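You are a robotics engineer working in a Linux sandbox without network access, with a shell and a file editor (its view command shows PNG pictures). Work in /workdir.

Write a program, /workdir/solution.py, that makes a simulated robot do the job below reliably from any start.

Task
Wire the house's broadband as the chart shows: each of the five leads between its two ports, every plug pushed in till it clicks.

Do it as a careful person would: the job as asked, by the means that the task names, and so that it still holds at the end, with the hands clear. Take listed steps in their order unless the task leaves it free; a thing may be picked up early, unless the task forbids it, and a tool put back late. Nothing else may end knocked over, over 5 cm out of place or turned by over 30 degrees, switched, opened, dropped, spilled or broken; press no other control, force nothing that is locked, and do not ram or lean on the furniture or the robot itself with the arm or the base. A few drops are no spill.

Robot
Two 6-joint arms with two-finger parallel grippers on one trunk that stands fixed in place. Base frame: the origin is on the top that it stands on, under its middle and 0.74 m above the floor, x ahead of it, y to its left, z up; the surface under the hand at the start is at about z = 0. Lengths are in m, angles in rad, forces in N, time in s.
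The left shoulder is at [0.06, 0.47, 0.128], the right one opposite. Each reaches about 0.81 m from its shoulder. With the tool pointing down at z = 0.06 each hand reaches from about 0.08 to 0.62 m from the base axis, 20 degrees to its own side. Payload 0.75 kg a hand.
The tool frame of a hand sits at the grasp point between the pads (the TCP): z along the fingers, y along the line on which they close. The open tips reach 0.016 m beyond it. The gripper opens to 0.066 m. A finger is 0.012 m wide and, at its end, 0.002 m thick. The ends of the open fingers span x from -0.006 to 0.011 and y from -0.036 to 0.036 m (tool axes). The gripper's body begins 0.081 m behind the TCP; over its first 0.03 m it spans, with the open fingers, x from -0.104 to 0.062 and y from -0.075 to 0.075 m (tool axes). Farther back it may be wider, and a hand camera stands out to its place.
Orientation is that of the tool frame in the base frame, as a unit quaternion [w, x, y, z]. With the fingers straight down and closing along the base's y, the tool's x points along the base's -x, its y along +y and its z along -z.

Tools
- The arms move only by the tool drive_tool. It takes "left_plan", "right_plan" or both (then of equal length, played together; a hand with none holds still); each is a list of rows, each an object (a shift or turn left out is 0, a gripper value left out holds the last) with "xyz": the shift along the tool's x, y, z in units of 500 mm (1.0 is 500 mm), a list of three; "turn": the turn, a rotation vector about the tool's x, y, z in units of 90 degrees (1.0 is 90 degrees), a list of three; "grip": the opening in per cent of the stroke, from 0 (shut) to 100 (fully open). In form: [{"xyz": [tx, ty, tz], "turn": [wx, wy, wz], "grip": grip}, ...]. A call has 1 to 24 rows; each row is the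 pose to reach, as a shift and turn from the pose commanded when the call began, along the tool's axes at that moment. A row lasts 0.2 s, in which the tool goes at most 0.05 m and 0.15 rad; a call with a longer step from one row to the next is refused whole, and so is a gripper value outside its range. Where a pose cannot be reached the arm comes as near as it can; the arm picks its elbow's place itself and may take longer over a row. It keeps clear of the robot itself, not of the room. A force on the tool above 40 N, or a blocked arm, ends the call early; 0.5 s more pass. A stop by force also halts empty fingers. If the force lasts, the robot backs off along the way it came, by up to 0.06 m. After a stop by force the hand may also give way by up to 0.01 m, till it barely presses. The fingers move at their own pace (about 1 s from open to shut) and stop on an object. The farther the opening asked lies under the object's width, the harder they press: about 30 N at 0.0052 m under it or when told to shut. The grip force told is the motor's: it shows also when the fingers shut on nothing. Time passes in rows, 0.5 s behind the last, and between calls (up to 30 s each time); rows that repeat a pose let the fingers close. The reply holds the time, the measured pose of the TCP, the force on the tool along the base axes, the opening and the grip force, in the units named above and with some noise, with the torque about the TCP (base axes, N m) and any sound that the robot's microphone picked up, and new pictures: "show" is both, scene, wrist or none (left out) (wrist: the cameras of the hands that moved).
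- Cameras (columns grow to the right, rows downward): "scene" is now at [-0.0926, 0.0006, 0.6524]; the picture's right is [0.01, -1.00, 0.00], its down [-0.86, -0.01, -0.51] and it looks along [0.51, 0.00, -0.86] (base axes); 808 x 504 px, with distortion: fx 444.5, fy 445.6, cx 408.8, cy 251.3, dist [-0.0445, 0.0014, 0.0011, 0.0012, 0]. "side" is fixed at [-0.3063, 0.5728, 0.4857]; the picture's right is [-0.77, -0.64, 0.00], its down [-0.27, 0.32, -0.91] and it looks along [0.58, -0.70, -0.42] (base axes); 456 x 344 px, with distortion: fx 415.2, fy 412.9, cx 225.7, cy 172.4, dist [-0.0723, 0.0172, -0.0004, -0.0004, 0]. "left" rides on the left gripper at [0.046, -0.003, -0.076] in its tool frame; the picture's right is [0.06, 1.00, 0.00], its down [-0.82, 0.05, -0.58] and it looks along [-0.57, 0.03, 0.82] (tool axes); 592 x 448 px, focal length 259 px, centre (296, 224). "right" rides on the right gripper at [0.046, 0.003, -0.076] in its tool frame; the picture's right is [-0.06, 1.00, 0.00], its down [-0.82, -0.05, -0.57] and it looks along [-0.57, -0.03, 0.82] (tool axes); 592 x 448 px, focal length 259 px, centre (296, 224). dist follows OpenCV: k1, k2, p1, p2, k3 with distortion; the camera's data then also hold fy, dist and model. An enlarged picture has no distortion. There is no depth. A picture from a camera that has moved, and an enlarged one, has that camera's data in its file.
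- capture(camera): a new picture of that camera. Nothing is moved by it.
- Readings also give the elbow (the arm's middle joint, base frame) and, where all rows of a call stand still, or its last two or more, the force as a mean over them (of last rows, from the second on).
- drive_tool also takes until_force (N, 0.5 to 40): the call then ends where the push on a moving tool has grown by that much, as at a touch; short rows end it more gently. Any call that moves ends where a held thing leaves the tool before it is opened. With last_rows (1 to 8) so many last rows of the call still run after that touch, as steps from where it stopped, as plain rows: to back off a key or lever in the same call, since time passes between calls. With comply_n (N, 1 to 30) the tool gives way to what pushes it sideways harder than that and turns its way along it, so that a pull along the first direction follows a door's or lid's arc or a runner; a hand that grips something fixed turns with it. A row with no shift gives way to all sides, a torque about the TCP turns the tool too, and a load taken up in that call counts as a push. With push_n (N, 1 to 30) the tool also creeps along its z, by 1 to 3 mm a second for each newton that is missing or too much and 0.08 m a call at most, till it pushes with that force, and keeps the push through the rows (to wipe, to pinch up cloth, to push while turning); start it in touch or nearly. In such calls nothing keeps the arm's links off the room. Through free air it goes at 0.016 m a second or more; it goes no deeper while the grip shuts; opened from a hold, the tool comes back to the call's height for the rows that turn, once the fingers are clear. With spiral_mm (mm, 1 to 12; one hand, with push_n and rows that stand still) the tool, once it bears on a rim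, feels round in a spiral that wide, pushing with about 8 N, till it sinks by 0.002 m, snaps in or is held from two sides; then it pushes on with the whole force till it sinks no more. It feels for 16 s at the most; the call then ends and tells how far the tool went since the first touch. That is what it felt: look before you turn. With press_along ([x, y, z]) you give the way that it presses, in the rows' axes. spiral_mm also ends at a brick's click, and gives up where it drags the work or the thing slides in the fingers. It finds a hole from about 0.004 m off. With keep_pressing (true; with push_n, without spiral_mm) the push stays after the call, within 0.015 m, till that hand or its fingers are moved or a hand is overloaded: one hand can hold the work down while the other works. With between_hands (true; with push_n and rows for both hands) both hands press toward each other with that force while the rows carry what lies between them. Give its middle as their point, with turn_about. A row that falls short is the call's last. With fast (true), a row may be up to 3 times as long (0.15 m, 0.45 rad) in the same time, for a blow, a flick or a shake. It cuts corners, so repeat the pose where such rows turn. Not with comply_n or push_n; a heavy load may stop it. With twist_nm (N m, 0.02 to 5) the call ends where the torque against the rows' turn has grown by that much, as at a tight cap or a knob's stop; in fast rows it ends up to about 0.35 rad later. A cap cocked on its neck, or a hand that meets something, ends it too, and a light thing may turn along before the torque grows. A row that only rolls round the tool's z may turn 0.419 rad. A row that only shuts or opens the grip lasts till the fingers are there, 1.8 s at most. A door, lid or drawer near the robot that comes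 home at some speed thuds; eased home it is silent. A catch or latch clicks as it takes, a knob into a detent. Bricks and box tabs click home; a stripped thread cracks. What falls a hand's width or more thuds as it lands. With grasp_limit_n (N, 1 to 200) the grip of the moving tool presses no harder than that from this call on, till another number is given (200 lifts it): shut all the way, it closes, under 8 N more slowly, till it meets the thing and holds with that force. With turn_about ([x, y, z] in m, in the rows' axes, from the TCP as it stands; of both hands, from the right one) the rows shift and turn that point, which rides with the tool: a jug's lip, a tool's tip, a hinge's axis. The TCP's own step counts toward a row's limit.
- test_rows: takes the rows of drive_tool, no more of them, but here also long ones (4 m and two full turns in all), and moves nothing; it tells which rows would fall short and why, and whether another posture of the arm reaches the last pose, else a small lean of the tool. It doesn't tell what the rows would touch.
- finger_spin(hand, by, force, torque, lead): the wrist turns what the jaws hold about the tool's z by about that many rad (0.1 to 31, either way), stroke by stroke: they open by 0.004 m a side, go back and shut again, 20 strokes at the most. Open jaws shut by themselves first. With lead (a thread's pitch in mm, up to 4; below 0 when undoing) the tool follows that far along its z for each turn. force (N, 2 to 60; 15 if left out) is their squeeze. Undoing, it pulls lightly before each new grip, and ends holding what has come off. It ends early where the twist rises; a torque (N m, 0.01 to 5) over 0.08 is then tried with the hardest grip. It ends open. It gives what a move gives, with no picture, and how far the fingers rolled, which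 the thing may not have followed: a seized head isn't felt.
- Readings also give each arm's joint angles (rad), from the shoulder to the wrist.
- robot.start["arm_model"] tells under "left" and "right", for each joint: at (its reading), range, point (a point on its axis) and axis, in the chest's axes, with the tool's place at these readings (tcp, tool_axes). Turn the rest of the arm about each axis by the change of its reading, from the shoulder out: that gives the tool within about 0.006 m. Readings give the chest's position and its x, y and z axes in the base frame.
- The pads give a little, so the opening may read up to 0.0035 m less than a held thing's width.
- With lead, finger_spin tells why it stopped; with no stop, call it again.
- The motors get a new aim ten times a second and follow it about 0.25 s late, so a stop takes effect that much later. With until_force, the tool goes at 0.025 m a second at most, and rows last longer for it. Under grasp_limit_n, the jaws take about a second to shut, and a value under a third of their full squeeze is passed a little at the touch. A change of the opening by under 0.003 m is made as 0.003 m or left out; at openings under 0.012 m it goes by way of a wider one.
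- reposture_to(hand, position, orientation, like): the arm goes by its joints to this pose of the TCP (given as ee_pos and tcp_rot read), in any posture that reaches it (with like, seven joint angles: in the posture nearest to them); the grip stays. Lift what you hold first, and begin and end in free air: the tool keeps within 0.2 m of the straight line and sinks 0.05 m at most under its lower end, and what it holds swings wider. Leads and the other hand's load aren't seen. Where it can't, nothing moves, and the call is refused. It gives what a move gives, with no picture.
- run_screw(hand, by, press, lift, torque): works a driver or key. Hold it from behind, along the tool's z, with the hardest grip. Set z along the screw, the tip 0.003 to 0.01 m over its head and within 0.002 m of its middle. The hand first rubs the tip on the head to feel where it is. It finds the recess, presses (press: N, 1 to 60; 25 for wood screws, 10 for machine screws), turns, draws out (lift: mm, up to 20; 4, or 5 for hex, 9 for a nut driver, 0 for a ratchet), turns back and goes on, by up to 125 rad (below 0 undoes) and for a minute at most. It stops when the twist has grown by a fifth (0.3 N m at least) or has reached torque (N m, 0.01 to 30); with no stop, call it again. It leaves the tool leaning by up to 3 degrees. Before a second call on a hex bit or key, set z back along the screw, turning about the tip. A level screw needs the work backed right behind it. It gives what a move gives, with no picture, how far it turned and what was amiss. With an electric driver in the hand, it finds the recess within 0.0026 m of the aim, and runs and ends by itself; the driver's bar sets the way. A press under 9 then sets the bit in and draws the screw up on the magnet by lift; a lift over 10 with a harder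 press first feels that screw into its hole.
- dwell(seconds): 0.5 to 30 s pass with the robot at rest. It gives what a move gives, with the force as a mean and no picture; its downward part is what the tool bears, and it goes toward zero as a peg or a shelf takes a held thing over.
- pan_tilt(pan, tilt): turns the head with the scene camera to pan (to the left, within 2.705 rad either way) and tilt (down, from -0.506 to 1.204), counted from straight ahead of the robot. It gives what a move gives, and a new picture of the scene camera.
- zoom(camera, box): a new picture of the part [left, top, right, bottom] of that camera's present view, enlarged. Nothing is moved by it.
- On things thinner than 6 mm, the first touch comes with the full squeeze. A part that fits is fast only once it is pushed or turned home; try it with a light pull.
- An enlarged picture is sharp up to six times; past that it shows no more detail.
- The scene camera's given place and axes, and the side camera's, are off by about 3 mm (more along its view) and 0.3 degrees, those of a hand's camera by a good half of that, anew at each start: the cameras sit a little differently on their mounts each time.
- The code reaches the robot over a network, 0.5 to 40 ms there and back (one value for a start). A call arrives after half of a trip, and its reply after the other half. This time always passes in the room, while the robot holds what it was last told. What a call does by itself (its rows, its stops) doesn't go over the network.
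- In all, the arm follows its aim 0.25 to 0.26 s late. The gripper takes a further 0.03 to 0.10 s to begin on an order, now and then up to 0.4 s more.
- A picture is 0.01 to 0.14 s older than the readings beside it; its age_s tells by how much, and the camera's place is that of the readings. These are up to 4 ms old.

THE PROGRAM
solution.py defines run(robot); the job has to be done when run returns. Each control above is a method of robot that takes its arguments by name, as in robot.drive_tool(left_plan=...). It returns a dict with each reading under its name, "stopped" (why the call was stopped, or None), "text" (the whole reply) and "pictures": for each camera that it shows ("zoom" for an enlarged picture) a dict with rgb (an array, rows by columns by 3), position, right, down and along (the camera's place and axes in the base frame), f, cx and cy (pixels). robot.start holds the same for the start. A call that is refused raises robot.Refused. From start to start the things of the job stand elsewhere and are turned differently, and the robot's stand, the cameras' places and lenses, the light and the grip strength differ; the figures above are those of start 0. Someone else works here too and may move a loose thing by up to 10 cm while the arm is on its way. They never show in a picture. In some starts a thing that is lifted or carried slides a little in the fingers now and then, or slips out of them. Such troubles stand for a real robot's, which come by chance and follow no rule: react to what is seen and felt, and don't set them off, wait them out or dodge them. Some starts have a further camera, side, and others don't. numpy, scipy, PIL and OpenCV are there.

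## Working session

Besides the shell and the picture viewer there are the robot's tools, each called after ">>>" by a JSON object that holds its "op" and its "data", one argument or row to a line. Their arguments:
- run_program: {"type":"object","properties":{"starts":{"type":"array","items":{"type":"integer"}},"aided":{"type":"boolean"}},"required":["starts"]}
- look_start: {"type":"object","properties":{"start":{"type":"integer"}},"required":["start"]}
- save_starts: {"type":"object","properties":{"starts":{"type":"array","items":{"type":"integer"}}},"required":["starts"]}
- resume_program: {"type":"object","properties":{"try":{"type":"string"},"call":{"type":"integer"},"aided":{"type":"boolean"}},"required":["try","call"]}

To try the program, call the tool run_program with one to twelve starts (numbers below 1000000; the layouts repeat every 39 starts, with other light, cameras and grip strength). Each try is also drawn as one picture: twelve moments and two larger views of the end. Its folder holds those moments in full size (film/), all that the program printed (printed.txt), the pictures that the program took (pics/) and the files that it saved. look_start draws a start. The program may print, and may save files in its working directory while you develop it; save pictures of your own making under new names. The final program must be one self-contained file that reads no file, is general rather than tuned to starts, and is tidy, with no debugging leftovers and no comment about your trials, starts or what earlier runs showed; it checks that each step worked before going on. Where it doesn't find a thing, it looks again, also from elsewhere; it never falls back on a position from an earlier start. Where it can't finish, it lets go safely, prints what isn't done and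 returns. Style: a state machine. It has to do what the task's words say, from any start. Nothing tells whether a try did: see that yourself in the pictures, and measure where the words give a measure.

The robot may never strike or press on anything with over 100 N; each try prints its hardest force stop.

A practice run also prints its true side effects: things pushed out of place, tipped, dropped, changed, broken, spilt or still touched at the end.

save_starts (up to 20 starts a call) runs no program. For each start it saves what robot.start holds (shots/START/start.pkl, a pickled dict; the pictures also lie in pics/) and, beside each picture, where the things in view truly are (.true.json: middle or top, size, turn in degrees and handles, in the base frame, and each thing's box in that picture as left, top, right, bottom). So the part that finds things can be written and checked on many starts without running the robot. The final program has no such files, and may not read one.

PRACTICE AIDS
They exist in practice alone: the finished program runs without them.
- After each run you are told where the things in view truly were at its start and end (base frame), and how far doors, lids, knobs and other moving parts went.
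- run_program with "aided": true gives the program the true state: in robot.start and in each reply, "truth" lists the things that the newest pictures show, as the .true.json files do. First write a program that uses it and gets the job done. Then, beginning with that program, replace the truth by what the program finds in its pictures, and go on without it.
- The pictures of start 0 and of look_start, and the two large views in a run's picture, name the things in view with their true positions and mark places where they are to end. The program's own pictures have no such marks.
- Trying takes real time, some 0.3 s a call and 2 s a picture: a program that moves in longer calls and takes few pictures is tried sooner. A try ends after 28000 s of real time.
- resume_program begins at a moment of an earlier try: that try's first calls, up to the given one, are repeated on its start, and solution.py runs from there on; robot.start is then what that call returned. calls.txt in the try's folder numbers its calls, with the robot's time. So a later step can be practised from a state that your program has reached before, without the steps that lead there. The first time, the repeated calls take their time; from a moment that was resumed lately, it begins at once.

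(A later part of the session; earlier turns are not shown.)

```bash
cd /workdir && cat src/b_board.py src/c_plug.py
```

```text
# ------------------------------------------------------------------ the board
# Its frame: origin in the middle of the port LAN 2, x into the ports, y to the left, z up.

PORTS = {"LINE": 181.2 * MM, "WAN": 80 * MM}
PORTS.update({f"LAN {k + 1}": (34 - 34 * k) * MM for k in range(4)})
PORTS.update({f"ROOM {k + 1}": (-165.7 - 42 * k) * MM for k in range(4)})
PORT_Y = np.array(list(PORTS.values()))
FACE_STEP = np.array([-1 if name[1:3] == "AN" else 1 for name in PORTS])  # the router's face is the dark one
PORT_HEIGHT = 0.055
BOARD_ENDS = (-0.345, 0.25)


def port_pose(board, name):
    return board @ pose((0, PORTS[name], 0))


def port_edges(names):
    """The edges of these ports' holes and frames, tagged with the port's number."""
    edges = Edges()
    for number, name in enumerate(PORTS):
        if name not in names:
            continue
        y = PORTS[name]
        for x, w, h, step in ((-0.4 * MM, 6.5 * MM, 4.5 * MM, 1), (0, 11 * MM, 8.5 * MM, FACE_STEP[number])):
            for s in (-1, 1):
                edges.line((x, y + s * w, -0.85 * h), (x, y + s * w, 0.85 * h), (0, s, 0), 8, step, 3 * MM, number)
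                edges.line((x, y - 0.85 * w, s * h), (x, y + 0.85 * w, s * h), (0, 0, s), 10, step, 3 * MM, number)
    return edges.table()


def port_scores(view, poses, table, hidden=None):
    """For each pose of the board (to the camera): how much of these edges the picture shows."""
    middle = poses[len(poses) // 2]
    table = table[view.inside(view.pixels(move(middle, table[:, :3])), -view.width / 3)][1::4]
    if len(table) == 0:
        return np.zeros(len(poses))
    points = (table[:, None, :3] + [[-1.2 * MM], [1.2 * MM]] * table[:, None, 6:9]).astype(np.float32)
    distance = move(middle, table[:, :3])[:, 2].mean()
    grey = logs(blur(view.rgb.mean(2), max(0.6, 0.5 * MM * view.f / distance)))
    scores = []
    for part in np.array_split(poses.astype(np.float32), len(poses) // 2000 + 1):
        pixels = view.pixels(np.einsum("nij,pkj->npki", part[:, :3, :3], points, optimize=True)
                             + part[:, None, None, :3, 3])
        tones, usable = sample(grey, pixels), view.inside(pixels)
        if hidden is not None:
            usable &= sample(hidden, pixels) < 0.5
        steps = (tones[..., 1] - tones[..., 0]) * table[:, 9]
        scores.append(((steps.clip(-0.3, 0.3) - 0.05) * usable.all(2)).sum(1))
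    return np.concatenate(scores)


def shifted(poses, shifts):
    """Each pose moved by each shift."""
    out = np.repeat(np.asarray(poses), len(shifts), 0)
    out[:, :3, 3] += np.tile(shifts, (len(poses), 1))
    return out


def find_board(view):
    """The board's pose from a picture of the head camera, or None."""
    to_camera = inv(view.T)
    xs, ys = np.arange(0.25, 0.65, MM), np.arange(-0.6, 0.6, MM)
    places = np.c_[grid(xs, ys), np.full(len(xs) * len(ys), PORT_HEIGHT)]
    grey = logs(blur(view.rgb.mean(2), 0.7))

    def tone(dy, dz):
        return sample(grey, view.pixels(move(to_camera, places + [0, dy * MM, dz * MM]))).reshape(len(xs), len(ys))

    frame = np.min([tone(9, 0), tone(-9, 0), tone(0, 6.7), tone(0, -6.7)], 0)
    holes = (frame - np.max([tone(3, 0), tone(-3, 0)], 0)).clip(0, 0.4)
    candidates = []
    for yaw in np.arange(-15, 15.1, 0.4) * DEG:
        total = sum(np.roll(holes, (round(np.sin(yaw) * y / MM), -round(np.cos(yaw) * y / MM)), (0, 1)) for y in PORT_Y)
        i, j = np.unravel_index(total.argmax(), total.shape)
        candidates.append(to_camera @ flat_pose(xs[i], ys[j], PORT_HEIGHT, yaw))
    table = port_edges(PORTS)
    T = candidates[port_scores(view, np.array(candidates), table).argmax()]
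    fit = fit_edges(view, T, lambda _: table, (T, [0.01, 0.01, 1e-4, 1e-3, 1e-3, 0.05]), np.array([2.5, 1.5, 1]) * MM)
    found = sum(fit.share(number) > 0.4 for number in range(len(PORTS)))
    return view.T @ fit.T if found >= 9 and fit.share() > 0.6 else None


def sight_ports(view, hidden, camera, board, names, spread):
    """Fits these ports in a picture of a hand's camera. spread tells how far the tool's pose may be off."""
    to_camera, in_tool = inv(camera), camera @ inv(view.T) @ board
    reach = 3 * spread[0]
    across = np.linspace(-reach, reach, 1 + 2 * int(np.ceil(reach / MM)))
    turns = np.arange(-int(spread[5] / DEG), int(spread[5] / DEG) + 1) * 2.5 * DEG
    shifts = grid(across, across, [-reach / 2, 0, reach / 2])
    poses = shifted([to_camera @ pose(turn=(0, 0, turn)) @ in_tool for turn in turns], shifts)
    table = port_edges(names)
    scores = port_scores(view, poses, table, hidden) - 0.5 * (np.tile(norm(shifts), len(turns)) / reach) ** 2
    prior = to_camera @ in_tool, spread_at(inv(in_tool), spread)
    return fit_edges(view, poses[scores.argmax()], lambda _: table, prior, np.array([2, 1.4, 1, 0.7]) * MM, hidden)


# ------------------------------------------------------------------ the plugs
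# A plug's frame: origin in the middle of the boot's front face, x to the tip, z on the contacts' side.

NOSE = np.array([[-2, -5.9, -4], [13, 5.9, 4]]) * MM
BOOT = np.array([[-24, -7, -6], [0, 7, 6]]) * MM
TAIL = np.array([[-60, -3.5, -3.5], [-24, 3.5, 3.5]]) * MM
TIP = pose((NOSE[1, 0], 0, 0))
CONTACTS = np.array([10.25, 0, 4.05]) * MM
CONTACT_YS = (np.arange(8) - 3.5) * 1.03 * MM
LYING_HEIGHT = BOOT[1, 2]
BOOT_SIDE, BOOT_FRONT, BOOT_BACK, NOSE_SIDE, NOSE_TIP, SLEEVE, CONTACT_SIDE, CONTACT_END = range(8)

# Hues as log(red / green) and log(blue / green), less those of the table top.
HUES = {"grey": (-0.06, 0.13), "blue": (-0.45, 0.62), "green": (-0.60, -0.39),
        "yellow": (0.13, -1.05), "red": (1.0, 0.03)}


def hue_of(tones):
    return tones[..., [0, 2]] - tones[..., 1:2]


def likeness(tones, colour):
    """From 0 to 1: how much these tones (logs less the table's) look like a lead's colour."""
    aim = np.array(HUES[colour], np.float32)
    size, hue = norm(aim), hue_of(tones)
    part = hue @ aim / size ** 2
    off = np.abs(hue @ (aim[::-1] * [1, -1]).astype(np.float32)) / size
    like = ((part - (0.5 if colour == "yellow" else 0.25)) / 0.3).clip(0, 1) * (2 - off / (0.05 + 0.13 * size)).clip(0, 1)
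    if colour == "grey":
        like *= (3.2 - part).clip(0, 1) * ((tones[..., 1] + 1.3) / 0.3).clip(0, 1)
    return like


def behind(eye, points, box):
    """Which points this box hides from the eye."""
    rays = eye - points + 1e-9
    a, b = (box[0] - points) / rays, (box[1] - points) / rays
    leave = np.maximum(a, b).min(1)
    return (leave > np.minimum(a, b).max(1)) & (leave > 0.002)


def outline_box(edges, eye, box, radius, tags):
    """Adds the outline of a box with rounded edges; tags are for its long, front and back edges."""
    middle, half = box.mean(0), (box[1] - box[0]) / 2 - radius
    for axis, signs in itertools.product(range(3), itertools.product((-1, 1), repeat=2)):
        corner, along = np.insert(signs, axis, 0), np.eye(3)[axis]
        place = middle + corner * half
        outward = unit(np.cross(along, eye - place))
        outward *= np.sign(outward @ corner)
        tag = tags[0] if axis == 0 else tags[1] if corner[0] > 0 else tags[2]
        if tag is not None and (outward * corner >= 0).all():
            place, span = place + radius * outward, 0.9 * half[axis] * along
            edges.line(place - span, place + span, outward, 14 if axis == 0 else 9, tag=tag)


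def plug_edges(T, contacts=False):
    """The edges that a plug shows to a camera when its pose to the camera is T."""
    eye, edges = inv(T)[:3, 3], Edges()
    outline_box(edges, eye, BOOT, 1.7 * MM, (BOOT_SIDE, BOOT_FRONT, BOOT_BACK))
    outline_box(edges, eye, NOSE, 0.4 * MM, (NOSE_SIDE, NOSE_TIP, None))
    across = unit(np.cross([1, 0, 0], eye))
    for s in (-across, across):
        edges.line([-26 * MM, 0, 0] + 4.5 * MM * s, [-33 * MM, 0, 0] + 3.2 * MM * s, s, 6, tag=SLEEVE)
    if contacts:
        x, _, z = CONTACTS
        for y, s in itertools.product(CONTACT_YS, (-1, 1)):
            side, end = y + s * 0.335 * MM, x + s * 2.2 * MM
            edges.line((x - 1.5 * MM, side, z), (x + 1.5 * MM, side, z), (0, s, 0), 2, 1, 0.35 * MM, CONTACT_SIDE)
            edges.line((end, y - 1e-5, z), (end, y + 1e-5, z), (s, 0, 0), 1, 1, 0.6 * MM, CONTACT_END)
    table = edges.table()
    points, on_boot = table[:, :3], table[:, 11] <= BOOT_BACK
    hidden = np.where(on_boot, behind(eye, points, NOSE.clip([0, -1, -1], 1)) | behind(eye, points, TAIL),
                      behind(eye, points, BOOT + [[-0.4 * MM], [0.4 * MM]]))
    return table[~hidden]


class Tones:
    """A picture as tones relative to the table top, smoothed to suit things at this distance."""

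    def __init__(self, view, white, distance, hidden=None):
        self.view, self.hidden = view, hidden
        self.image = logs(blur(view.rgb, max(0.6, 0.35 * MM * view.f / distance))) - logs(white)

    def at(self, T, points, shifts=None):
        """Tones at a model's points, for each shift (camera's axes) if given, and whether they are in sight."""
        points = move(T, points).astype(np.float32)
        if shifts is not None:
            points = points + shifts.astype(np.float32)[:, None]
        pixels = self.view.pixels(points).astype(np.float32)
        usable = self.view.inside(pixels)
        if self.hidden is not None:
            usable &= sample(self.hidden, pixels) < 0.5
        return sample(self.image, pixels), usable


def plug_scores(tones, T, shifts, colour, gap=1.3 * MM):
    """How well a plug of this colour shows at pose T, moved by each of the shifts: up to 1."""
    table = plug_edges(T)[::2]
    tag = table[:, 11]
    inner, usable = tones.at(T, table[:, :3] - gap * table[:, 6:9], shifts)
    outer, _ = tones.at(T, table[:, :3] + gap * table[:, 6:9], shifts)
    on_nose = np.isin(tag, (NOSE_SIDE, NOSE_TIP))
    fits = np.where(on_nose, np.maximum(likeness(inner, "grey"), 0.5 * (tag == NOSE_TIP)), likeness(inner, colour))
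    step = inner - outer
    contrast = (norm(hue_of(step)) / np.where(on_nose, 0.12, 0.6 * norm(np.array(HUES[colour]))))
    contrast = np.maximum(contrast, np.abs(step[..., 1]) / (0.3 if colour == "grey" else 0.8)).clip(0, 1)
    score = (fits * (0.25 + 0.75 * contrast) * usable).mean(1)
    nose, _ = tones.at(T, grid([3.5 * MM, 6.5 * MM], [-2.5 * MM, 2.5 * MM], [3 * MM]), shifts)
    boot, _ = tones.at(T, grid(np.array([-20, -12, -4]) * MM, [-3.5 * MM, 3.5 * MM], [5 * MM]), shifts)
    paler = ((nose[..., 2].mean(1) - np.median(boot[..., 2], 1)) / (0.1 if colour == "blue" else 0.25)).clip(0, 1)
    return 0.6 * score + 0.2 * likeness(boot, colour).mean(1) + 0.2 * likeness(nose, "grey").mean(1) * paler


def find_contacts(view, T, reach, scales):
    """Moves a plug's pose onto the stripes of its contacts: by up to reach along and across the plug,
    and nearer or farther by these scales. Gives that pose and the match, up to 1."""
    step, tones, best = 0.1 * MM, logs(view.rgb[..., 2]), (T, -1.0)
    xs, ys = np.arange(-36, 28) * step, np.arange(-54, 55) * step
    stripes = np.abs(ys[:, None] - CONTACT_YS).min(1) < 0.335 * MM
    pattern = -blur(np.outer(np.abs(xs) < 2.2 * MM, stripes), 1.5)
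    along, across = (int(distance / step) for distance in reach)
    xs, ys = np.arange(-36 - along, 28 + along) * step, np.arange(-54 - across, 55 + across) * step
    for scale in scales:
        P = pose(move(T, CONTACTS) * (scale - 1)) @ T
        plane = sample(tones, view.pixels(move(P, CONTACTS + grid(xs, ys, [0])))).reshape(len(xs), len(ys))
        match = cv2.matchTemplate(plane - blur(plane, 8), pattern - blur(pattern, 8), cv2.TM_CCOEFF_NORMED)
        i, j = np.unravel_index(match.argmax(), match.shape)
        if match[i, j] > best[1]:
            best = P @ pose(((i - along) * step, (j - across) * step, 0)), float(match[i, j])
    return best


def best_poses(tones, poses, shifts, colour, count):
    """The best few (score, pose) among the poses moved by the shifts, no two of them alike."""
    found = []
    for T in poses:
        scores = plug_scores(tones, T, shifts, colour)
        found.append((float(scores.max()), pose(shifts[scores.argmax()]) @ T))
    kept = []
    for score, T in sorted(found, key=lambda entry: -entry[0]):
        if all(norm(difference(T, other) * [1, 1, 1, 0.02, 0.02, 0.02]) > 2.5 * MM for _, other in kept):
            kept.append((score, T))
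    return kept[:count]


def fit_plug(tones, T, spread, reach, scales, pitches, yaws):
    """Refines a plug's pose in a close picture; spread tells how far each coordinate may be off.
    It starts from where the contacts show, at each of these pitches and yaws (degrees) till the edges fit well.
    Gives the fit, and whether the contacts show."""
    view, prior = tones.view, (T, np.array(spread, float))
    anchored, match = find_contacts(view, T, reach, scales)
    if match < 0.55:
        return fit_edges(view, T, plug_edges, prior, np.array([1.8, 1.3, 0.9, 0.6]) * MM, tones.hidden), False
    best = None
    for pitch, yaw in sorted(grid(pitches, yaws).tolist(), key=lambda angles: norm(np.array(angles))):
        start = anchored @ pose(CONTACTS, (0, pitch * DEG, yaw * DEG)) @ pose(-CONTACTS)
        fit = fit_edges(view, start, lambda P: plug_edges(P, True), prior, np.array([1.2, 0.8, 0.6, 0.4, 0.3]) * MM, tones.hidden)
        merit = fit.share() + 0.3 * fit.share(BOOT_SIDE, BOOT_FRONT) - 0.2 * difference(T, fit.T)[4] ** 2
        if best is None or merit > best[0]:
            best = merit, fit
        if merit > 1.2:
            break
    return best[1], True


def find_lying(tones, T, colour, reach):
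    """Finds a plug on the table, within reach of the pose T. Gives its score, its fit and whether the contacts show."""
    across = np.arange(-reach, reach + MM, 1.3 * MM)
    shifts = grid(across, across, np.array([-0.3, 0, 0.3]) * reach) @ T[:3, :3].T
    poses = [T @ pose(turn=(0, 0, yaw)) for yaw in np.arange(-15, 16, 5) * DEG]
    score, T = best_poses(tones, poses, shifts, colour, 1)[0]
    spread = [5 * MM] * 3 + [5 * DEG, 5 * DEG, 6 * DEG]
    return score, *fit_plug(tones, T, spread, (4 * MM, 3 * MM), np.linspace(0.92, 1.08, 5), [-8, 0, 8], [-4, 0, 4])


def find_held(tones, T, colour):
    """Finds a plug between the fingers, where it may have slid and tipped from the pose T."""
    spread = [6 * MM, 2 * MM, 5 * MM, 1 * DEG, 10 * DEG, 1 * DEG]
    return fit_plug(tones, T, spread, (16 * MM, 2.5 * MM), np.linspace(0.88, 1.12, 7), range(-24, 25, 6), [0])


def find_cord(tones, T, colour, reach):
    """Finds a cord that runs along the x of the pose T, within reach to the side. Gives its score and pose."""
    offsets, found = np.arange(-reach, reach, 0.5 * MM), []
    for yaw in np.arange(-30, 31, 5) * DEG:
        P, shifts = T @ pose(turn=(0, 0, yaw)), offsets[:, None] * T[:3, 1]
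        strips = (tones.at(P, grid(np.arange(-22, 4, 2), ys, [0]) * MM, shifts) for ys in ([-1.5, 0, 1.5], [-5, 5]))
        on, beside = ((likeness(strip, colour) * usable).mean(1) for strip, usable in strips)
        scores = on - 0.4 * beside - 0.1 * (offsets / reach) ** 2 - 0.2 * yaw ** 2
        found.append((scores.max(), pose(shifts[scores.argmax()]) @ P))
    return max(found, key=lambda entry: entry[0])


def plug_mask(view, T):
    """What a plug at this pose hides in a picture."""
    mask = np.zeros((view.height, view.width), np.uint8)
    for box in (NOSE, BOOT):
        corners = view.pixels(move(T, grid(*(box + [[-0.3 * MM], [0.3 * MM]]).T)))
        cv2.fillConvexPoly(mask, cv2.convexHull(corners.round().astype(np.int32)), 1)
    return mask.astype(np.float32)
```

```bash
cd /workdir && cat src/d_chart.py src/d_survey.py && cat dev/tr.py dev/build.py dev/sub.py dev/rs.py dev/t6.py
```

```text
# ------------------------------------------------------------------ the chart

CHART_BEHIND = 0.205  # about how far it stands behind the ports


def outline(ink, width):
    """What some writing looks like, whatever its size."""
    rows, columns = np.nonzero(ink)
    ink = ink[rows.min():rows.max() + 1, columns.min():columns.max() + 1].astype(np.float32)
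    small = blur(cv2.resize(ink, (width, 18), interpolation=cv2.INTER_AREA), 1).ravel()
    return unit(small - small.mean())


def text_match(ink, text):
    """How much this writing looks like the text: up to 1."""
    matches = []
    for font in (cv2.FONT_HERSHEY_SIMPLEX, cv2.FONT_HERSHEY_COMPLEX):
        page = cv2.putText(np.zeros((120, 400), np.uint8), text, (20, 90), font, 3, 255, 9)
        matches.append(outline(ink, 13 * len(text)) @ outline(page > 127, 13 * len(text)))
    return max(matches)


def name_matches(ink):
    """How much a label looks like each port's name."""
    columns = np.flatnonzero(ink.any(0))
    widest = np.diff(columns).argmax()
    spaced = np.diff(columns)[widest] > 0.28 * ink.any(1).sum()
    parts = np.hsplit(ink, [columns[widest] + 1]) if spaced else [ink]
    return [np.mean([text_match(*pair) for pair in zip(parts, name.split())]) if len(parts) == len(name.split()) else 0
            for name in PORTS]


def read_chart(view, board):
    """The two ports of each lead, the left one first, as the chart gives them; None if it can't be read."""
    zs, ys = np.arange(0.36, -0.06, -MM), np.arange(0.45, -0.55, -MM)
    places = grid(zs, ys, [CHART_BEHIND])[:, ::-1]
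    sheet = sample(blur(view.rgb, 0.5), view.pixels(move(inv(view.T) @ board, places))).reshape(len(zs), len(ys), 3)
    tones = logs(sheet) - logs(cv2.morphologyEx(blur(sheet, 1.5), cv2.MORPH_CLOSE, np.ones((45, 45), np.uint8)))
    _, marks, boxes, _ = cv2.connectedComponentsWithStats((tones.min(2) < -0.2).astype(np.uint8))
    bars = [k for k, (_, _, w, h, _) in enumerate(boxes) if 100 < w < 220 and 12 < h < w / 3]
    groups = [[k for k in bars if np.abs(boxes[k, [0, 2]] - boxes[first, [0, 2]]).max() < 20] for first in bars]
    bars = max(groups, key=len, default=[])
    if len(bars) != len(HUES):
        return None
    _, letters, sizes, middles = cv2.connectedComponentsWithStats((tones.max(2) < -0.6).astype(np.uint8))
    hues, labels = [], []
    for bar in bars:
        rows, columns = np.nonzero(marks == bar)
        hues.append(hue_of(np.median(tones[rows, columns][columns < columns.min() + 15], 0)))
        for end, side in ((columns.min(), -1), (columns.max(), 1)):
            level = rows[np.abs(columns - end) < 12].mean()
            away = (middles[:, 0] - end) * side
            word = (away > 0) & (away < 135) & (np.abs(middles[:, 1] - level) < 13) & (np.abs(sizes[:, 3] - 25) < 14)
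            if not word.any():
                return None
            labels.append(name_matches(word[letters]))
    match = np.array(labels)
    rows, chosen = linear_sum_assignment(-match)
    trace("chart", match[rows, chosen], match[rows, chosen] - np.sort(match, 1)[:, -2])
    if (match[rows, chosen] < np.maximum(match.max(1) - 0.1, 0.35)).any():
        return None
    names = np.array(list(PORTS))[chosen].reshape(-1, 2).tolist()
    _, colours = linear_sum_assignment(norm(np.array(hues)[:, None] - np.array(list(HUES.values()))))
    return {list(HUES)[colour]: sorted(pair, key=lambda name: -PORTS[name]) for colour, pair in zip(colours, names)}


# ------------------------------------------------- what the head camera shows

BOARD_FRONT = 0.02                # how far the wooden base stands out before the ports
LEAD_LENGTH, CORD_STEP = 0.45, 0.005
TABLE = (0.04, 0.62, -0.56, 0.56)  # the part of the top that is searched: x from, x to, y from, y to


class Head:
    def __init__(self, robot):
        self.robot, self.view, self.angles = robot, None, None

    def turn(self, pan, tilt):
        if (pan, tilt) != self.angles:
            self.view, self.angles = View(self.robot.pan_tilt(pan=pan, tilt=tilt)["pictures"]["scene"]), (pan, tilt)

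    def zoom(self, points):
        """An enlarged picture that holds these points."""
        pixels = self.view.pixels(move(inv(self.view.T), points))
        size = np.array([self.view.width, self.view.height])
        half = size / 2 * np.clip((np.ptp(pixels, axis=0) / size).max(), 1 / 6, 1)
        middle = ((pixels.min(0) + pixels.max(0)) / 2).clip(half, size - half)
        box = np.r_[middle - half, middle + half].round().astype(int).tolist()
        return View(self.robot.zoom(camera="scene", box=box)["pictures"]["zoom"])


@dataclass
class Plug:
    colour: str
    T: np.ndarray
    score: float


class Survey:
    """The table as some pictures show it: where each lead's colour lies, and the loose plugs."""

    def __init__(self, views, board):
        self.xs, self.ys = np.arange(*TABLE[:2], MM), np.arange(*TABLE[2:], MM)
        self.places = grid(self.xs, self.ys, [LYING_HEIGHT]).reshape(len(self.xs), len(self.ys), 3)
        on_board = move(inv(board), self.places)
        beside = (on_board[..., 1] < BOARD_ENDS[0]) | (on_board[..., 1] > BOARD_ENDS[1])
        searched = (on_board[..., 0] < 0.025) | beside
        self.open = (on_board[..., 0] < -BOARD_FRONT) | beside
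        margins = []
        for view in views:
            pixels = view.pixels(move(inv(view.T), self.places))
            margins.append(np.minimum(pixels, [view.width - 1, view.height - 1] - pixels).min(2))
        self.source = np.where(searched & (np.max(margins, 0) > 1), np.argmax(margins, 0), -1)
        self.white = np.median(np.concatenate([
            sample(view.rgb, view.pixels(move(inv(view.T), self.places[self.open & (self.source == k)][::17])))
            for k, view in enumerate(views)]), 0)
        self.tones = [Tones(view, self.white, 0.75) for view in views]
        image = np.zeros(self.places.shape, np.float32)
        for k, tones in enumerate(self.tones):
            image[self.source == k] = tones.at(inv(tones.view.T), self.places[self.source == k])[0]
        self.maps = {colour: likeness(image, colour) for colour in HUES}
        self.plugs = {colour: self.find_plugs(colour) for colour in HUES}

    def find_plugs(self, colour):
        """The plugs of a colour, the clearest first."""
        thick = blur(self.maps[colour], 3.5)
        peaks = np.argwhere((thick > 0.55) & (thick == ndimage.maximum_filter(thick, 21)) & (self.source >= 0))
        taken, found = [], []
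        for i, j in sorted(peaks.tolist(), key=lambda at: (not self.open[at[0], at[1]], -thick[at[0], at[1]])):
            place, tones = self.places[i, j], self.tones[self.source[i, j]]
            if len(taken) == 18 or any(norm(place - other) < 10 * MM for other in taken):
                continue
            taken.append(place)
            to_camera = inv(tones.view.T)
            poses = [to_camera @ pose(place, (0, 0, yaw)) @ pose(-BOOT.mean(0)) for yaw in np.arange(0, 360, 12) * DEG]
            near = grid(np.arange(-12, 13, 2), np.arange(-12, 13, 2), [0])
            near = near[thick[(i + near[:, 0]).clip(0, len(self.xs) - 1), (j + near[:, 1]).clip(0, len(self.ys) - 1)] > 0.45]
            score, T = best_poses(tones, poses, near * MM @ to_camera[:3, :3].T, colour, 1)[0]
            if score > 0.4:
                poses = [T @ pose(turn=(0, 0, yaw)) for yaw in np.arange(-9, 10, 3) * DEG]
                near = grid(np.arange(-3, 3.1, 0.75), np.arange(-3, 3.1, 0.75), [0])
                score, T = best_poses(tones, poses, near * MM @ to_camera[:3, :3].T, colour, 1)[0]
                found.append(Plug(colour, tones.view.T @ T, score))
        plugs = []
        for plug in sorted(found, key=lambda plug: -plug.score):
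            middle = move(plug.T, BOOT.mean(0))
            if plug.score > 0.55 and all(norm(move(other.T, BOOT.mean(0)) - middle) > 12 * MM for other in plugs):
                plugs.append(plug)
        return plugs

    def at(self, image, points):
        """A map's values at places on the table."""
        return sample(np.asarray(image, np.float32), (points[..., 1::-1] - [self.ys[0], self.xs[0]]) / MM)

    def follow(self, colour, start, heading):
        """The course of a cord from a place and heading on, across the gaps where it is hidden."""
        cord, turns = blur(self.maps[colour], 1.2), np.linspace(-0.36, 0.36, 7)
        courses, headings, scores = start[None, None, :2], np.array([heading]), np.zeros(1)
        best = (0.0, courses[0])
        for _ in range(int(LEAD_LENGTH / CORD_STEP)):
            headings = (headings[:, None] + turns).ravel()
            ends = np.repeat(courses[:, -1], len(turns), 0) + CORD_STEP * np.c_[np.cos(headings), np.sin(headings)]
            scores = (scores[:, None] - 2 * turns ** 2).ravel() + self.at(cord, ends) - 0.25
            order = np.argsort(-scores)
            cells = np.c_[ends / (2 * MM), headings / 0.15][order].round()
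            kept = order[np.sort(np.unique(cells, axis=0, return_index=True)[1])[:200]]
            courses = np.concatenate([courses[kept // len(turns)], ends[kept, None]], 1)
            headings, scores = headings[kept], scores[kept]
            best = max(best, (scores[0], courses[0]), key=lambda entry: entry[0])
        return best[1]
import pickle,time,re
np.set_printoptions(precision=2,suppress=True,linewidth=250)
LOG=open('log.txt','w');NS=[0];NOW=[0.]
def _f(a):
    if isinstance(a,np.ndarray) and a.shape==(6,): return '['+' '.join('%.1f'%v for v in np.r_[a[:3]*1000,a[3:]/DEG])+']'
    if isinstance(a,(float,np.floating)): return '%.3g'%a
    return str(a)
def trace(tag,*a,view=None,fits=(),survey=None,steps=(),**k):
    s=''
    if tag=='nudge':
        print('      %.1f nudge'%NOW[0],*['['+' '.join('%.1f'%v for v in x*1000)+']' for x in a],file=LOG,flush=True);return
    if view is not None:
        im=np.ascontiguousarray(view.rgb[...,::-1].astype(np.uint8))
        for fit in fits:
            px=view.pixels(move(fit.T,fit.table[:,:3]))
            for p,v,g in zip(px,fit.visible,fit.agree):
                if abs(p).max()<5000: cv2.circle(im,(int(p[0]*8),int(p[1]*8)),8,(0,255,0) if g else (255,0,255) if v else (255,128,0),-1,cv2.LINE_AA,3)
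        NS[0]+=1;s='s%03d'%NS[0];cv2.imwrite('%s_%s.jpg'%(s,tag),im,[1,80])
    if survey is not None:
        im=np.zeros(survey.places.shape,np.float32)
        for j,t in enumerate(survey.tones):
            m=sample(t.view.rgb,t.view.pixels(move(inv(t.view.T),survey.places)))
            use=(survey.source==j)|((survey.source<0)&t.view.inside(t.view.pixels(move(inv(t.view.T),survey.places))))
            im[use]=m[use]
        im=np.ascontiguousarray(im[::-1,::-1,::-1].astype(np.uint8))
        P=lambda p:(int((survey.ys[-1]-p[1])*1000),int((survey.xs[-1]-p[0])*1000))
        for c,ps in survey.plugs.items():
            for p in ps:
                cv2.line(im,P(move(p.T,[.013,0,0])),P(move(p.T,[.03,0,0])),(255,0,255),1);cv2.putText(im,'%d'%(p.score*100),P(move(p.T,[.04,0,0])),0,.35,(0,0,0),1)
        for t in steps[:14]:
            if t.behind: cv2.circle(im,P(t.spot[:3,3]),2,(255,255,255),-1)
        NS[0]+=1;s='s%03d'%NS[0];cv2.imwrite('%s_%s.jpg'%(s,tag),im[90:,60:-60],[1,85])
        a=[' | '.join('%s>%s %s %.1f'%(t.colour[:4],t.port,'' if t.to_port else '*%d'%(t.behind*1000),t.cost) for t in steps[:12])]
    print(('' if tag in('state','step','trouble') else '   ')+'%.1f'%NOW[0],tag,*map(_f,a),s,file=LOG,flush=True)
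_note=Arm.note
def _n(self,reply):
    _note(self,reply);NOW[0]=reply['time_s']
    for l in reply['text'].split('\n'):
        if not re.match(r'(left_|right_|time_s|chest|head p|left joints|right joints|stops so|stopped in|$)',l) and NOW[0]>0: trace('text',l[:200])
Arm.note=_n
_go=Arm.go
def _g(self,*t,**k):
    q0=self.q;r=_go(self,*t,**k);c=self.chain
    q=c.inverse(self.read,self.q);qt=c.inverse(self.as_read(t[-1]),self.q);qa=c.inverse(self.aim,self.q)
    if q is not None and qt is not None and qa is not None:
        F=lambda x:'['+' '.join('%.0f'%v for v in x*1000)+']'
        print('      %.1f go'%NOW[0],self.side[0],'moved',F(q-q0),'err',F(q-qt),'lead',F(qa-q),'tcp',F((self.tool-t[-1])[:3,3]),'q',np.round(q,2),file=LOG,flush=True)
    return r
Arm.go=_g

def _dump(name):
    f=globals()[name]
    def g(tones,*a):
        v=tones.view
        pickle.dump(dict(name=name,png=cv2.imencode('.png',v.rgb.astype(np.uint8))[1],f=v.f,centre=v.centre,T=v.T,hidden=None if tones.hidden is None else cv2.imencode('.png',tones.hidden.astype(np.uint8))[1],white=WH[0],args=a),open('s%03d.pkl'%(NS[0]+1),'wb'))
        return f(tones,*a)
    globals()[name]=g
WH=[0];_ti=Tones.__init__
def _t(self,view,white,*a): WH[0]=white;_ti(self,view,white,*a)
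Tones.__init__=_t
for n in ('find_lying','find_held','find_cord'): _dump(n)
_ns=Planner.next_step
def _x(self,table):
    pickle.dump(dict(views=[dict(png=cv2.imencode('.png',t.view.rgb.astype(np.uint8))[1],f=t.view.f,centre=t.view.centre,T=t.view.T) for t in table.tones],board=self.board,chart=self.chart,wired=self.wired,tried=self.tried,cal=[(a.offset,a.twist) for a in self.arms]),open('s%03d.pkl'%(NS[0]+1),'wb'))
    return _ns(self,table)
Planner.next_step=_x
import sys,glob,re
final='--final' in sys.argv
parts=[open(f).read() for f in sorted(glob.glob('/workdir/src/*.py'))]
extra=[open('/workdir/dev/'+f).read() for f in sys.argv[1:] if f[0]!='-']
s=''.join(parts)
if final:
    s=''.join(l for l in s.splitlines(True) if not l.strip().startswith('trace('))
    assert 'trace' not in s
elif not any('def trace' in e for e in extra): s+='\n\ndef trace(*a,**k): pass\n'
s+=''.join('\n\n'+e for e in extra)
compile(s,'solution.py','exec')
open('/workdir/solution.py','w').write(s)
def sub(f,a,b):
    f={'a':'a_geom','b':'b_board','c':'c_plug','s':'d_survey','e':'e_arm','j':'f_job','p':'f_plan','g':'g_job'}.get(f,f)
    f=f if '/' in f else f'/workdir/src/{f}.py'
    s=open(f).read();assert s.count(a)==1,(f,a,s.count(a));open(f,'w').write(s.replace(a,b))
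import pickle,os
np.set_printoptions(precision=1,suppress=True,linewidth=200)
def trace(*a,**k): pass
def resume(robot):
    s=robot.start
    side=min(('left','right'),key=lambda k:s[k+'_gripper_width'])
    c=Chain(MODEL[side],pose(s['chest position'],np.array(s['chest axes']).T))
    def T(r): return pose(r[side+'_ee_pos'],Rotation.from_quat(np.roll(r[side+'_tcp_rot'],-1)).as_matrix())
    T0=T(s);M=T0[:3,:3];q0=np.array(s[side+'_joint angles'])[JOINTS];J=c.forward(q0)[1]
    def show(w,r):
        t=T(r);tau=-J.T@np.r_[r[side+'_wrist_force'],r[side+'_wrist_torque']]
        print(w,'%.1f'%r['time_s'],(t-T0)[:3,3]*1000,rotvec(t[:3,:3]@M.T)/DEG,'F',r[side+'_wrist_force'],'lead',(tau/STIFFNESS*1000).round(),(r['stopped'] or '')[:50],'SNAP' if 'snap' in r['text'] else '')
        return 'snap' in r['text']
    show('start',s)
    return side,M,J,show
MODEL={'left': {'at': [1.07163, 0.45396, 0.0, 0.7491, -0.00017, 1.95774, 1.06605], 'range': [[-3.05433, 3.05433], [-1.81514, 1.22173], [0.0, 0.0], [0.03491, 3.10669], [-3.05433, 3.05433], [-1.8326, 2.19911], [-3.05433, 3.05433]], 'point': [[0.06, 0.47, -0.048], [0.06, 0.47, 0.0], [0.06, 0.47, 0.0], [0.1486, 0.3075, 0.2435], [0.2379, 0.1437, 0.3155], [0.2826, 0.0618, 0.3514], [0.2817, 0.0635, 0.2467]], 'axis': [[0.0, 0.0, -1.0], [0.878, 0.4787, 0.0], [0.0, 0.0, 0.0], [0.878, 0.4787, 0.0], [-0.4467, 0.8192, -0.3596], [0.8779, 0.4788, 0.0002], [0.009, -0.0168, 0.9998]], 'slides': [False, False, False, False, False, False, False], 'tcp': [0.2809, 0.0651, 0.1517], 'tool_axes': [[-1.0, 0.0046, 0.0083], [0.0048, 0.9998, 0.0168], [-0.0082, 0.0168, -0.9998]]}, 'right': {'at': [0.68399, 0.02566, 0.0, 1.43204, -0.00017, 1.6989, 0.6805], 'range': [[-3.05433, 3.05433], [-1.81514, 1.22173], [0.0, 0.0], [0.03491, 3.10669], [-3.05433, 3.05433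], [-1.8326, 2.19911], [-3.05433, 3.05433]], 'point': [[0.06, -0.47, -0.048], [0.06, -0.47, 0.0], [0.06, -0.47, 0.0], [0.1121, -0.4275, 0.2984], [0.2661, -0.3019, 0.321], [0.3431, -0.2391, 0.3322], [0.3419, -0.2402, 0.2275]], 'axis': [[0.0, 0.0, 1.0], [-0.6319, 0.775, 0.0], [0.0, 0.0, 0.0], [-0.6319, 0.775, 0.0], [0.7701, 0.6279, 0.1127], [-0.6319, 0.775, -0.0002], [-0.0116, -0.0097, -0.9999]], 'slides': [False, False, False, False, False, False, False], 'tcp': [0.3409, -0.2411, 0.1325], 'tool_axes': [[-0.9999, -0.0027, 0.0108], [-0.0028, 1.0, -0.0097], [-0.0108, -0.0097, -0.9999]]}}
def run(robot):
    r=robot.capture(camera='left');cv2.imwrite('a.png',r['pictures']['left']['rgb'][...,::-1])
    r=robot.zoom(camera='scene',box=[200,200,520,400]);cv2.imwrite('b.png',r['pictures']['zoom']['rgb'][...,::-1])
```

```bash
cd /workdir && cat dev/sum.py dev/lg.sh dev/sv.py dev/bad.py dev/th2.py dev/vis.py dev/mont.py; ls runs | tail -15
```

```text
import sys,glob,re,os,collections
for run in sorted(glob.glob(f'/workdir/runs/{sys.argv[1]}_*'),key=lambda r:int(r.split('start')[-1])):
    L=open(run+'/log.txt').read().split('\n');out=[];cur=None
    for l in L:
        m=re.match(r'([\d.]+) step (\w+) (.*) (left|right) (\w+) ?(\S*)',l)
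        if m: cur=[f"{float(m[1]):.0f}:{m[2][:3]}>{m[3].replace(' ','').replace('ROOM','R').replace('LAN','L')}{m[4][0]}"+('*%d'%(1000*float(m[6] or 0)) if m[5]=='True' else '')];out.append(cur)
        elif cur is None:
            if 'trouble' in l: out.append([l])
        elif ' try [' in l: cur.append('t')
        elif re.search(r' in [\d.]+ \[',l): cur.append('i')
        elif ' push ' in l: cur.append('p')
        elif ' relaxed ' in l and 'True' in l: cur.append('P')
        elif 'trouble' in l: cur.append(' !'+l.split()[2]+':'+' '.join(l.split()[3:])[-22:]+'!')
        elif 'stopped stopped' in l and 'sank' not in l: cur.append('S')
    n=sum('P' in c for c in out)
    print(run.split('_')[-1],n,'of',len(out),'|',' '.join(c[0]+'='+''.join(c[1:]) for c in out if len(sys.argv)>2 or not re.fullmatch('ti+p*P',''.join(c[1:]))))
#!/bin/bash
grep -E "^[0-9.]+ (step|trouble)|${2:-try |push |back |stopped|text}" /workdir/runs/$1/log.txt | sed 's/  */ /g; s/stopped stopped in row/stop/; s/; the commanded.*//' | cut -c1-${3:-150}
import sys,glob,cv2,re
sys.path.insert(0,'/workdir/dev')
from mont import mont
run=sys.argv[1];L=open(f'/workdir/runs/{run}/log.txt').read().split('\n')
ims=[];labs=[]
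for i,l in enumerate(L):
    if re.match(r'\s+[\d.]+ survey',l):
        n=l.split()[-1];m=re.match(r'[\d.]+ step (\w+) (.*) (left|right) (\w+) ?(\S*)',L[i+1])
        ims.append(cv2.imread(f'/workdir/runs/{run}/{n}_survey.jpg')[20:,110:-40]);labs.append(f"{len(labs)} {float(l.split()[0]):.0f}s "+(f"{m[1]}>{m[2]} {m[3][0]} {m[5] if m[4][0]=='T' else ''}" if m else ''))
sel=eval(sys.argv[2]) if len(sys.argv)>2 else range(len(ims))
sel=[k for k in sel if -len(ims)<=k<len(ims)]
cols=int(sys.argv[3]) if len(sys.argv)>3 else 3
cv2.imwrite('/workdir/dev/v/m.png',mont([ims[k] for k in sel],cols,min(1,1560/cols/ims[0].shape[1]),[labs[k] for k in sel]))
# pictures just before each trouble
import sys,glob,re,cv2
sys.path.insert(0,'/workdir/dev')
from mont import mont
n=int(sys.argv[2]);pat=sys.argv[3] if len(sys.argv)>3 else '';ims=[];labs=[]
for run in sorted(glob.glob(f'/workdir/runs/{sys.argv[1]}*'),key=lambda r:int(r.split('start')[-1])):
    pics=[]
    for l in open(run+'/log.txt'):
        m=re.search(r' (s\d\d\d)$',l.strip())
        if m and 'survey' not in l: pics.append((m[1],l))
        if 'trouble' in l and re.search(pat,l) and 'survey' not in l:
            for p,t in pics[-n:]: ims.append(glob.glob(f'{run}/{p}_*')[0]);labs.append(run.split('start')[-1]+' '+p)
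            print(run.split('start')[-1],pics[-1][1].strip()[:110])
ims,labs=ims[:24],labs[:24]
cols=min(len(ims),n*(4//n) if n<=4 else n) if len(ims)<=12 else 6
cv2.imwrite('/workdir/dev/v/m.png',mont(ims,cols,min(.62,1500/cols/592),labs))
from vis import *
import time
G=src();globals().update(G)
name=sys.argv[2];R=[];t0=time.time()
for tag,tones,a in dumps(G,sys.argv[1],name):
    r=G[name](tones,*a);fit,c=r[-2:]
    R.append((fit.share()-(not c),tag,a[1],r[0] if len(r)==3 else 1,difference(a[0],fit.T)/([MM]*3+[DEG]*3),draw(tones.view,fit)))
print(len(R),'fits',(time.time()-t0)/len(R),'s each; shares',np.percentile([r[0] for r in R],[5,10,25,50,75]))
R.sort(key=lambda r:r[0]);n=int(sys.argv[3])
for r in R[:n]: print('%.2f'%r[0],r[1],r[2],'%.2f'%r[3],r[4].round(1))
print('large pitch',[(r[1],round(r[0],2),round(r[4][4])) for r in R[n:] if abs(r[4][4])>5])
cv2.imwrite('/workdir/dev/v/m.png',mont([r[5] for r in R[:n]],4,.6,[r[1] for r in R[:n]]))
import sys,json,glob,os,pickle
sys.path.insert(0,'/workdir/dev')
import numpy as np,cv2
from mont import mont
np.set_printoptions(precision=2,suppress=True,linewidth=170)
def loadpic(p):
    p=p[:-4] if p.endswith('.png') else p
    d=json.load(open(p+'.json')); d['rgb']=cv2.imread(p+'.png')[...,::-1].copy(); return d
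def src(*names):
    g={"trace":lambda *a,**k:None,"__name__":"__main__"}
    for f in sorted(glob.glob('/workdir/src/*.py')):
        if not names or any(n in f for n in names): exec(compile(open(f).read(),f,'exec'),g)
    return g
def draw(view,fit,scale=1,im=None):
    if im is None:
        im=np.ascontiguousarray(view.rgb[...,::-1].astype(np.uint8))
        if scale!=1: im=cv2.resize(im,None,fx=scale,fy=scale,interpolation=cv2.INTER_CUBIC)
    px=view.pixels(fit.table[:,:3]@fit.T[:3,:3].T+fit.T[:3,3])
    for p,v,a in zip(px,fit.visible,fit.agree):
        p=(p+.5)*scale-.5
        if abs(p).max()<5000: cv2.circle(im,(int(p[0]*8),int(p[1]*8)),10,(0,255,0) if a else (255,0,255) if v else (255,128,0),-1,cv2.LINE_AA,3)
    return im
def raw(run,s):
    """the raw zoom picture that an annotated picture was drawn on"""
    a=cv2.imread(glob.glob(f'/workdir/runs/{run}/{s}_*.jpg')[0]);best=None
    for p in sorted(glob.glob(f'/workdir/runs/{run}/pics/*zoom.png')):
        b=cv2.imread(p)
        if b.shape==a.shape:
            d=np.abs(b[::8,::8].astype(int)-a[::8,::8]).mean()
            if best is None or d<best[0]: best=(d,p)
    return best[1]
def unview(G,d):
    v=G['View'].__new__(G['View']);v.rgb=cv2.imdecode(d['png'],1).astype(np.float32);v.height,v.width=v.rgb.shape[:2];v.f,v.centre,v.T=d['f'],d['centre'],d['T'];return v
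def dumps(G,runs,name):
    for p in sorted(glob.glob(f'/workdir/runs/{runs}*/s*.pkl')):
        d=pickle.load(open(p,'rb'))
        if d.get('name')==name:
            v=unview(G,d);h=None if d['hidden'] is None else cv2.imdecode(d['hidden'],0).astype(np.float32)
            yield p.split('start')[1][:-4],G['Tones'](v,d['white'],d['args'][0][2,3],h),d['args']
import sys,cv2,numpy as np
def mont(ims,cols,scale=1,labels=None):
    ims=[cv2.imread(i) if isinstance(i,str) else i for i in ims]
    h=max(i.shape[0] for i in ims); w=max(i.shape[1] for i in ims)
    rows=(len(ims)+cols-1)//cols
    out=np.zeros((rows*h,cols*w,3),np.uint8)
    for k,i in enumerate(ims):
        i=i.copy()
        if labels: cv2.putText(i,str(labels[k]),(5,int(22/scale)),0,0.7/scale,(0,0,255),max(1,int(2/scale)))
        out[k//cols*h:k//cols*h+i.shape[0],k%cols*w:k%cols*w+i.shape[1]]=i
    return cv2.resize(out,None,fx=scale,fy=scale,interpolation=cv2.INTER_AREA if scale<1 else cv2.INTER_CUBIC)
if __name__=='__main__':
    out,cols,scale=sys.argv[1],int(sys.argv[2]),float(sys.argv[3])
    fs=sys.argv[4:]
    cv2.imwrite(out,mont(fs,cols,scale,[f.split('/')[-1][:-4] if 'shots' not in f else f.split('/')[1] for f in fs]))
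035_start5
035_start6
036_start1
037_start0
038_start1
038_start2
039_start1
039_start4
040_start4
041_start1
041_start3
041_start4
041_start5
041_start6
041_start7
```

>>> {"op": "resume_program", "data": {
  "try": "041_start1",
  "call": 383
}}

```text
start 1: the program ran to its end; ended at 596 s after 2 calls; force stops 0; side effects: nb green lead is still touched; picture: runs/042_start1/film.png
truly, at the start (base frame, m): grey lead middle [0.323, 0.365, 0.003]; grey plug middle [0.447, 0.401, 0.006], turned -90.0 degrees; grey plug middle [0.447, 0.329, 0.006], turned -90.0 degrees; blue lead middle [0.186, 0.013, 0.004]; blue plug middle [0.312, 0.052, 0.006], turned -85.0 degrees; blue plug middle [0.308, -0.012, 0.007], turned -86.0 degrees; green lead middle [0.265, 0.123, 0.003]; green plug middle [0.366, 0.205, 0.006], turned -67.0 degrees; green plug middle [0.393, 0.138, 0.006], turned -67.0 degrees; yellow lead middle [0.201, -0.24, 0.003]; yellow plug middle [0.3, -0.157, 0.006], turned -66.0 degrees; yellow plug middle [0.329, -0.222, 0.006], turned -66.0 degrees; red lead middle [0.292, -0.036, 0.003]; red plug middle [0.393, 0.045, 0.006], turned -67.0 degrees; red plug middle [0.421, -0.022, 0.006], turned -67.0 degrees; wiring chart middle [0.696, 0.065, 0.173], turned -90.0 degrees
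truly, at the end (base frame, m): grey lead middle [0.354, 0.236, 0.03]; grey plug middle [0.474, 0.285, 0.054], turned -90.0 degrees; grey plug middle [0.474, 0.184, 0.054], turned -90.0 degrees; blue lead middle [0.31, -0.049, 0.015]; blue plug middle [0.314, 0.104, 0.006], turned -26.0 degrees; blue plug middle [0.473, -0.062, 0.054], turned -89.0 degrees; green lead middle [0.366, 0.036, 0.058]; green plug middle [0.474, 0.138, 0.054], turned -89.0 degrees; green plug middle [0.474, -0.103, 0.054], turned -92.0 degrees; yellow lead middle [0.358, -0.056, 0.028]; yellow plug middle [0.474, 0.035, 0.054], turned -88.0 degrees; yellow plug middle [0.474, -0.146, 0.054], turned -90.0 degrees; red lead middle [0.377, -0.042, 0.028]; red plug middle [0.474, 0.104, 0.054], turned -90.0 degrees; red plug middle [0.474, -0.188, 0.054], turned -91.0 degrees; wiring chart middle [0.696, 0.065, 0.173], turned -90.0 degrees
```

```bash
cd /workdir && ls runs/042_start1 && python3 dev/mont.py dev/v/m.png 2 1 runs/042_start1/a.png runs/042_start1/b.png
```

```text
a.png
b.png
calls.txt
film
film.png
pics
printed.txt
solution.py
```

View /workdir/dev/v/m.png

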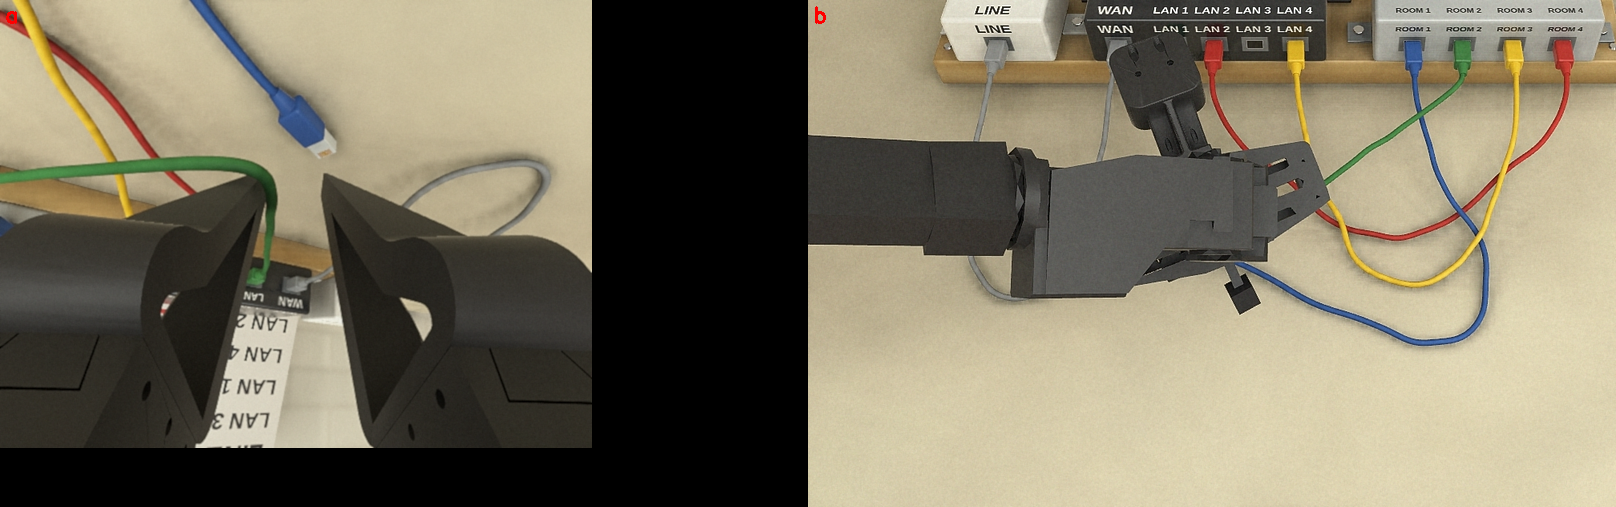

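```bash
cd /workdir && python3 dev/sum.py 041 && cd dev && python3 th2.py 041 find_lying 8 | cut -c1-600
```

```text
start1 10 of 14 | 31:gre>WANl= !carry:e fingers as it should! 117:gre>LINEl= !line_up:e fingers as it should! 396:gre>R2l*0= 566:blu>L3l= !lift:e fingers as it should!S
start3 9 of 22 | 126:yel>L4r= !lift:e fingers as it should! 164:yel>L4l= !lift:e fingers as it should! 388:blu>L3l*55= 524:gre>R2l*0= 560:gre>R2l*0= !hover: not where it was seen! 578:gre>R2l*65= !hover: not where it was seen! 595:gre>R2l*85= !hover: not where it was seen! 612:gre>R2l*105= !grasp:lose on the lead alone! 638:gre>R2l*0= !hover: not where it was seen! 657:gre>R2l*125= !grasp:lose on the lead alone! 682:gre>R2l*135= 720:gre>R2r= !carry:e fingers as it should! 761:gre>R2r= !lift:too far in the fingers! 798:gre>L1l=tiiiipppP !survey:too many tries!
start4 10 of 13 | 413:blu>R1r= !descend:t down beside the lead! 442:blu>R1r= !grasp:lose on the lead alone! 475:blu>L3r*45=
start5 10 of 17 | 132:gre>LINEl= !line_up:e fingers as it should! 175:gre>WANl= !line_up:e fingers as it should! 216:gre>WANl= !line_up:e fingers as it should! 300:gre>WANl= !line_up:e fingers as it should! 480:yel>L4r=S !lift:the lead is caught! 510:gre>R2l*0= 680:yel>L4r*45=
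start6 10 of 11 | 409:gre>R2l*105=
start7 9 of 22 | 167:red>L2l= !hover:oes not reach that far! 180:red>L2l= !hover:oes not reach that far! 191:red>L2r*45= 228:red>L2l= !hover:oes not reach that far! 240:red>L2l= !hover:oes not reach that far! 251:red>L2r*45= 288:red>L2r*65= 465:gre>R2l*0= 498:gre>R2l*0= 630:blu>L3r= !descend:t down beside the lead! 661:blu>R1r=tiiiitiiiipppP 721:blu>L3r*85=S !grasp:lose on the lead alone! 750:blu>L3r*105= 789:blu>L3r= !hover: not where it was seen! !survey:too many tries!
159 fits 0.17938470540556517 s each; shares [0.78 0.85 0.91 0.94 0.97]
-0.76 3/s084 green 0.41 [ -1.7 -21.2   4.3  -1.   -1.2   3.5]
-0.75 3/s093 green 0.42 [ -3.  -21.6   4.4   0.6   0.3   1.6]
-0.49 3/s106 green 0.86 [6.  5.2 5.6 1.1 4.4 0.4]
-0.19 1/s093 blue 0.63 [ 0.2  3.4  1.   2.6 -1.5  0.3]
-0.15 1/s094 blue 0.62 [ 1.1 -0.1  0.6  1.6 -1.5  3.7]
-0.12 3/s081 green 0.88 [  2.9   1.3   0.9  -0.2  -1.  -11.2]
0.77 3/s102 green 0.66 [ 4.6 -2.5  0.3  0.   5.1 -2.8]
0.78 4/s062 green 0.96 [ 2.3 -2.   2.1 -4.3  0.3  2.3]
large pitch [('7/s089', np.float64(0.91), 8), ('3/s027', np.float64(0.99), 11), ('3/s026', np.float64(1.0), 12)]
```

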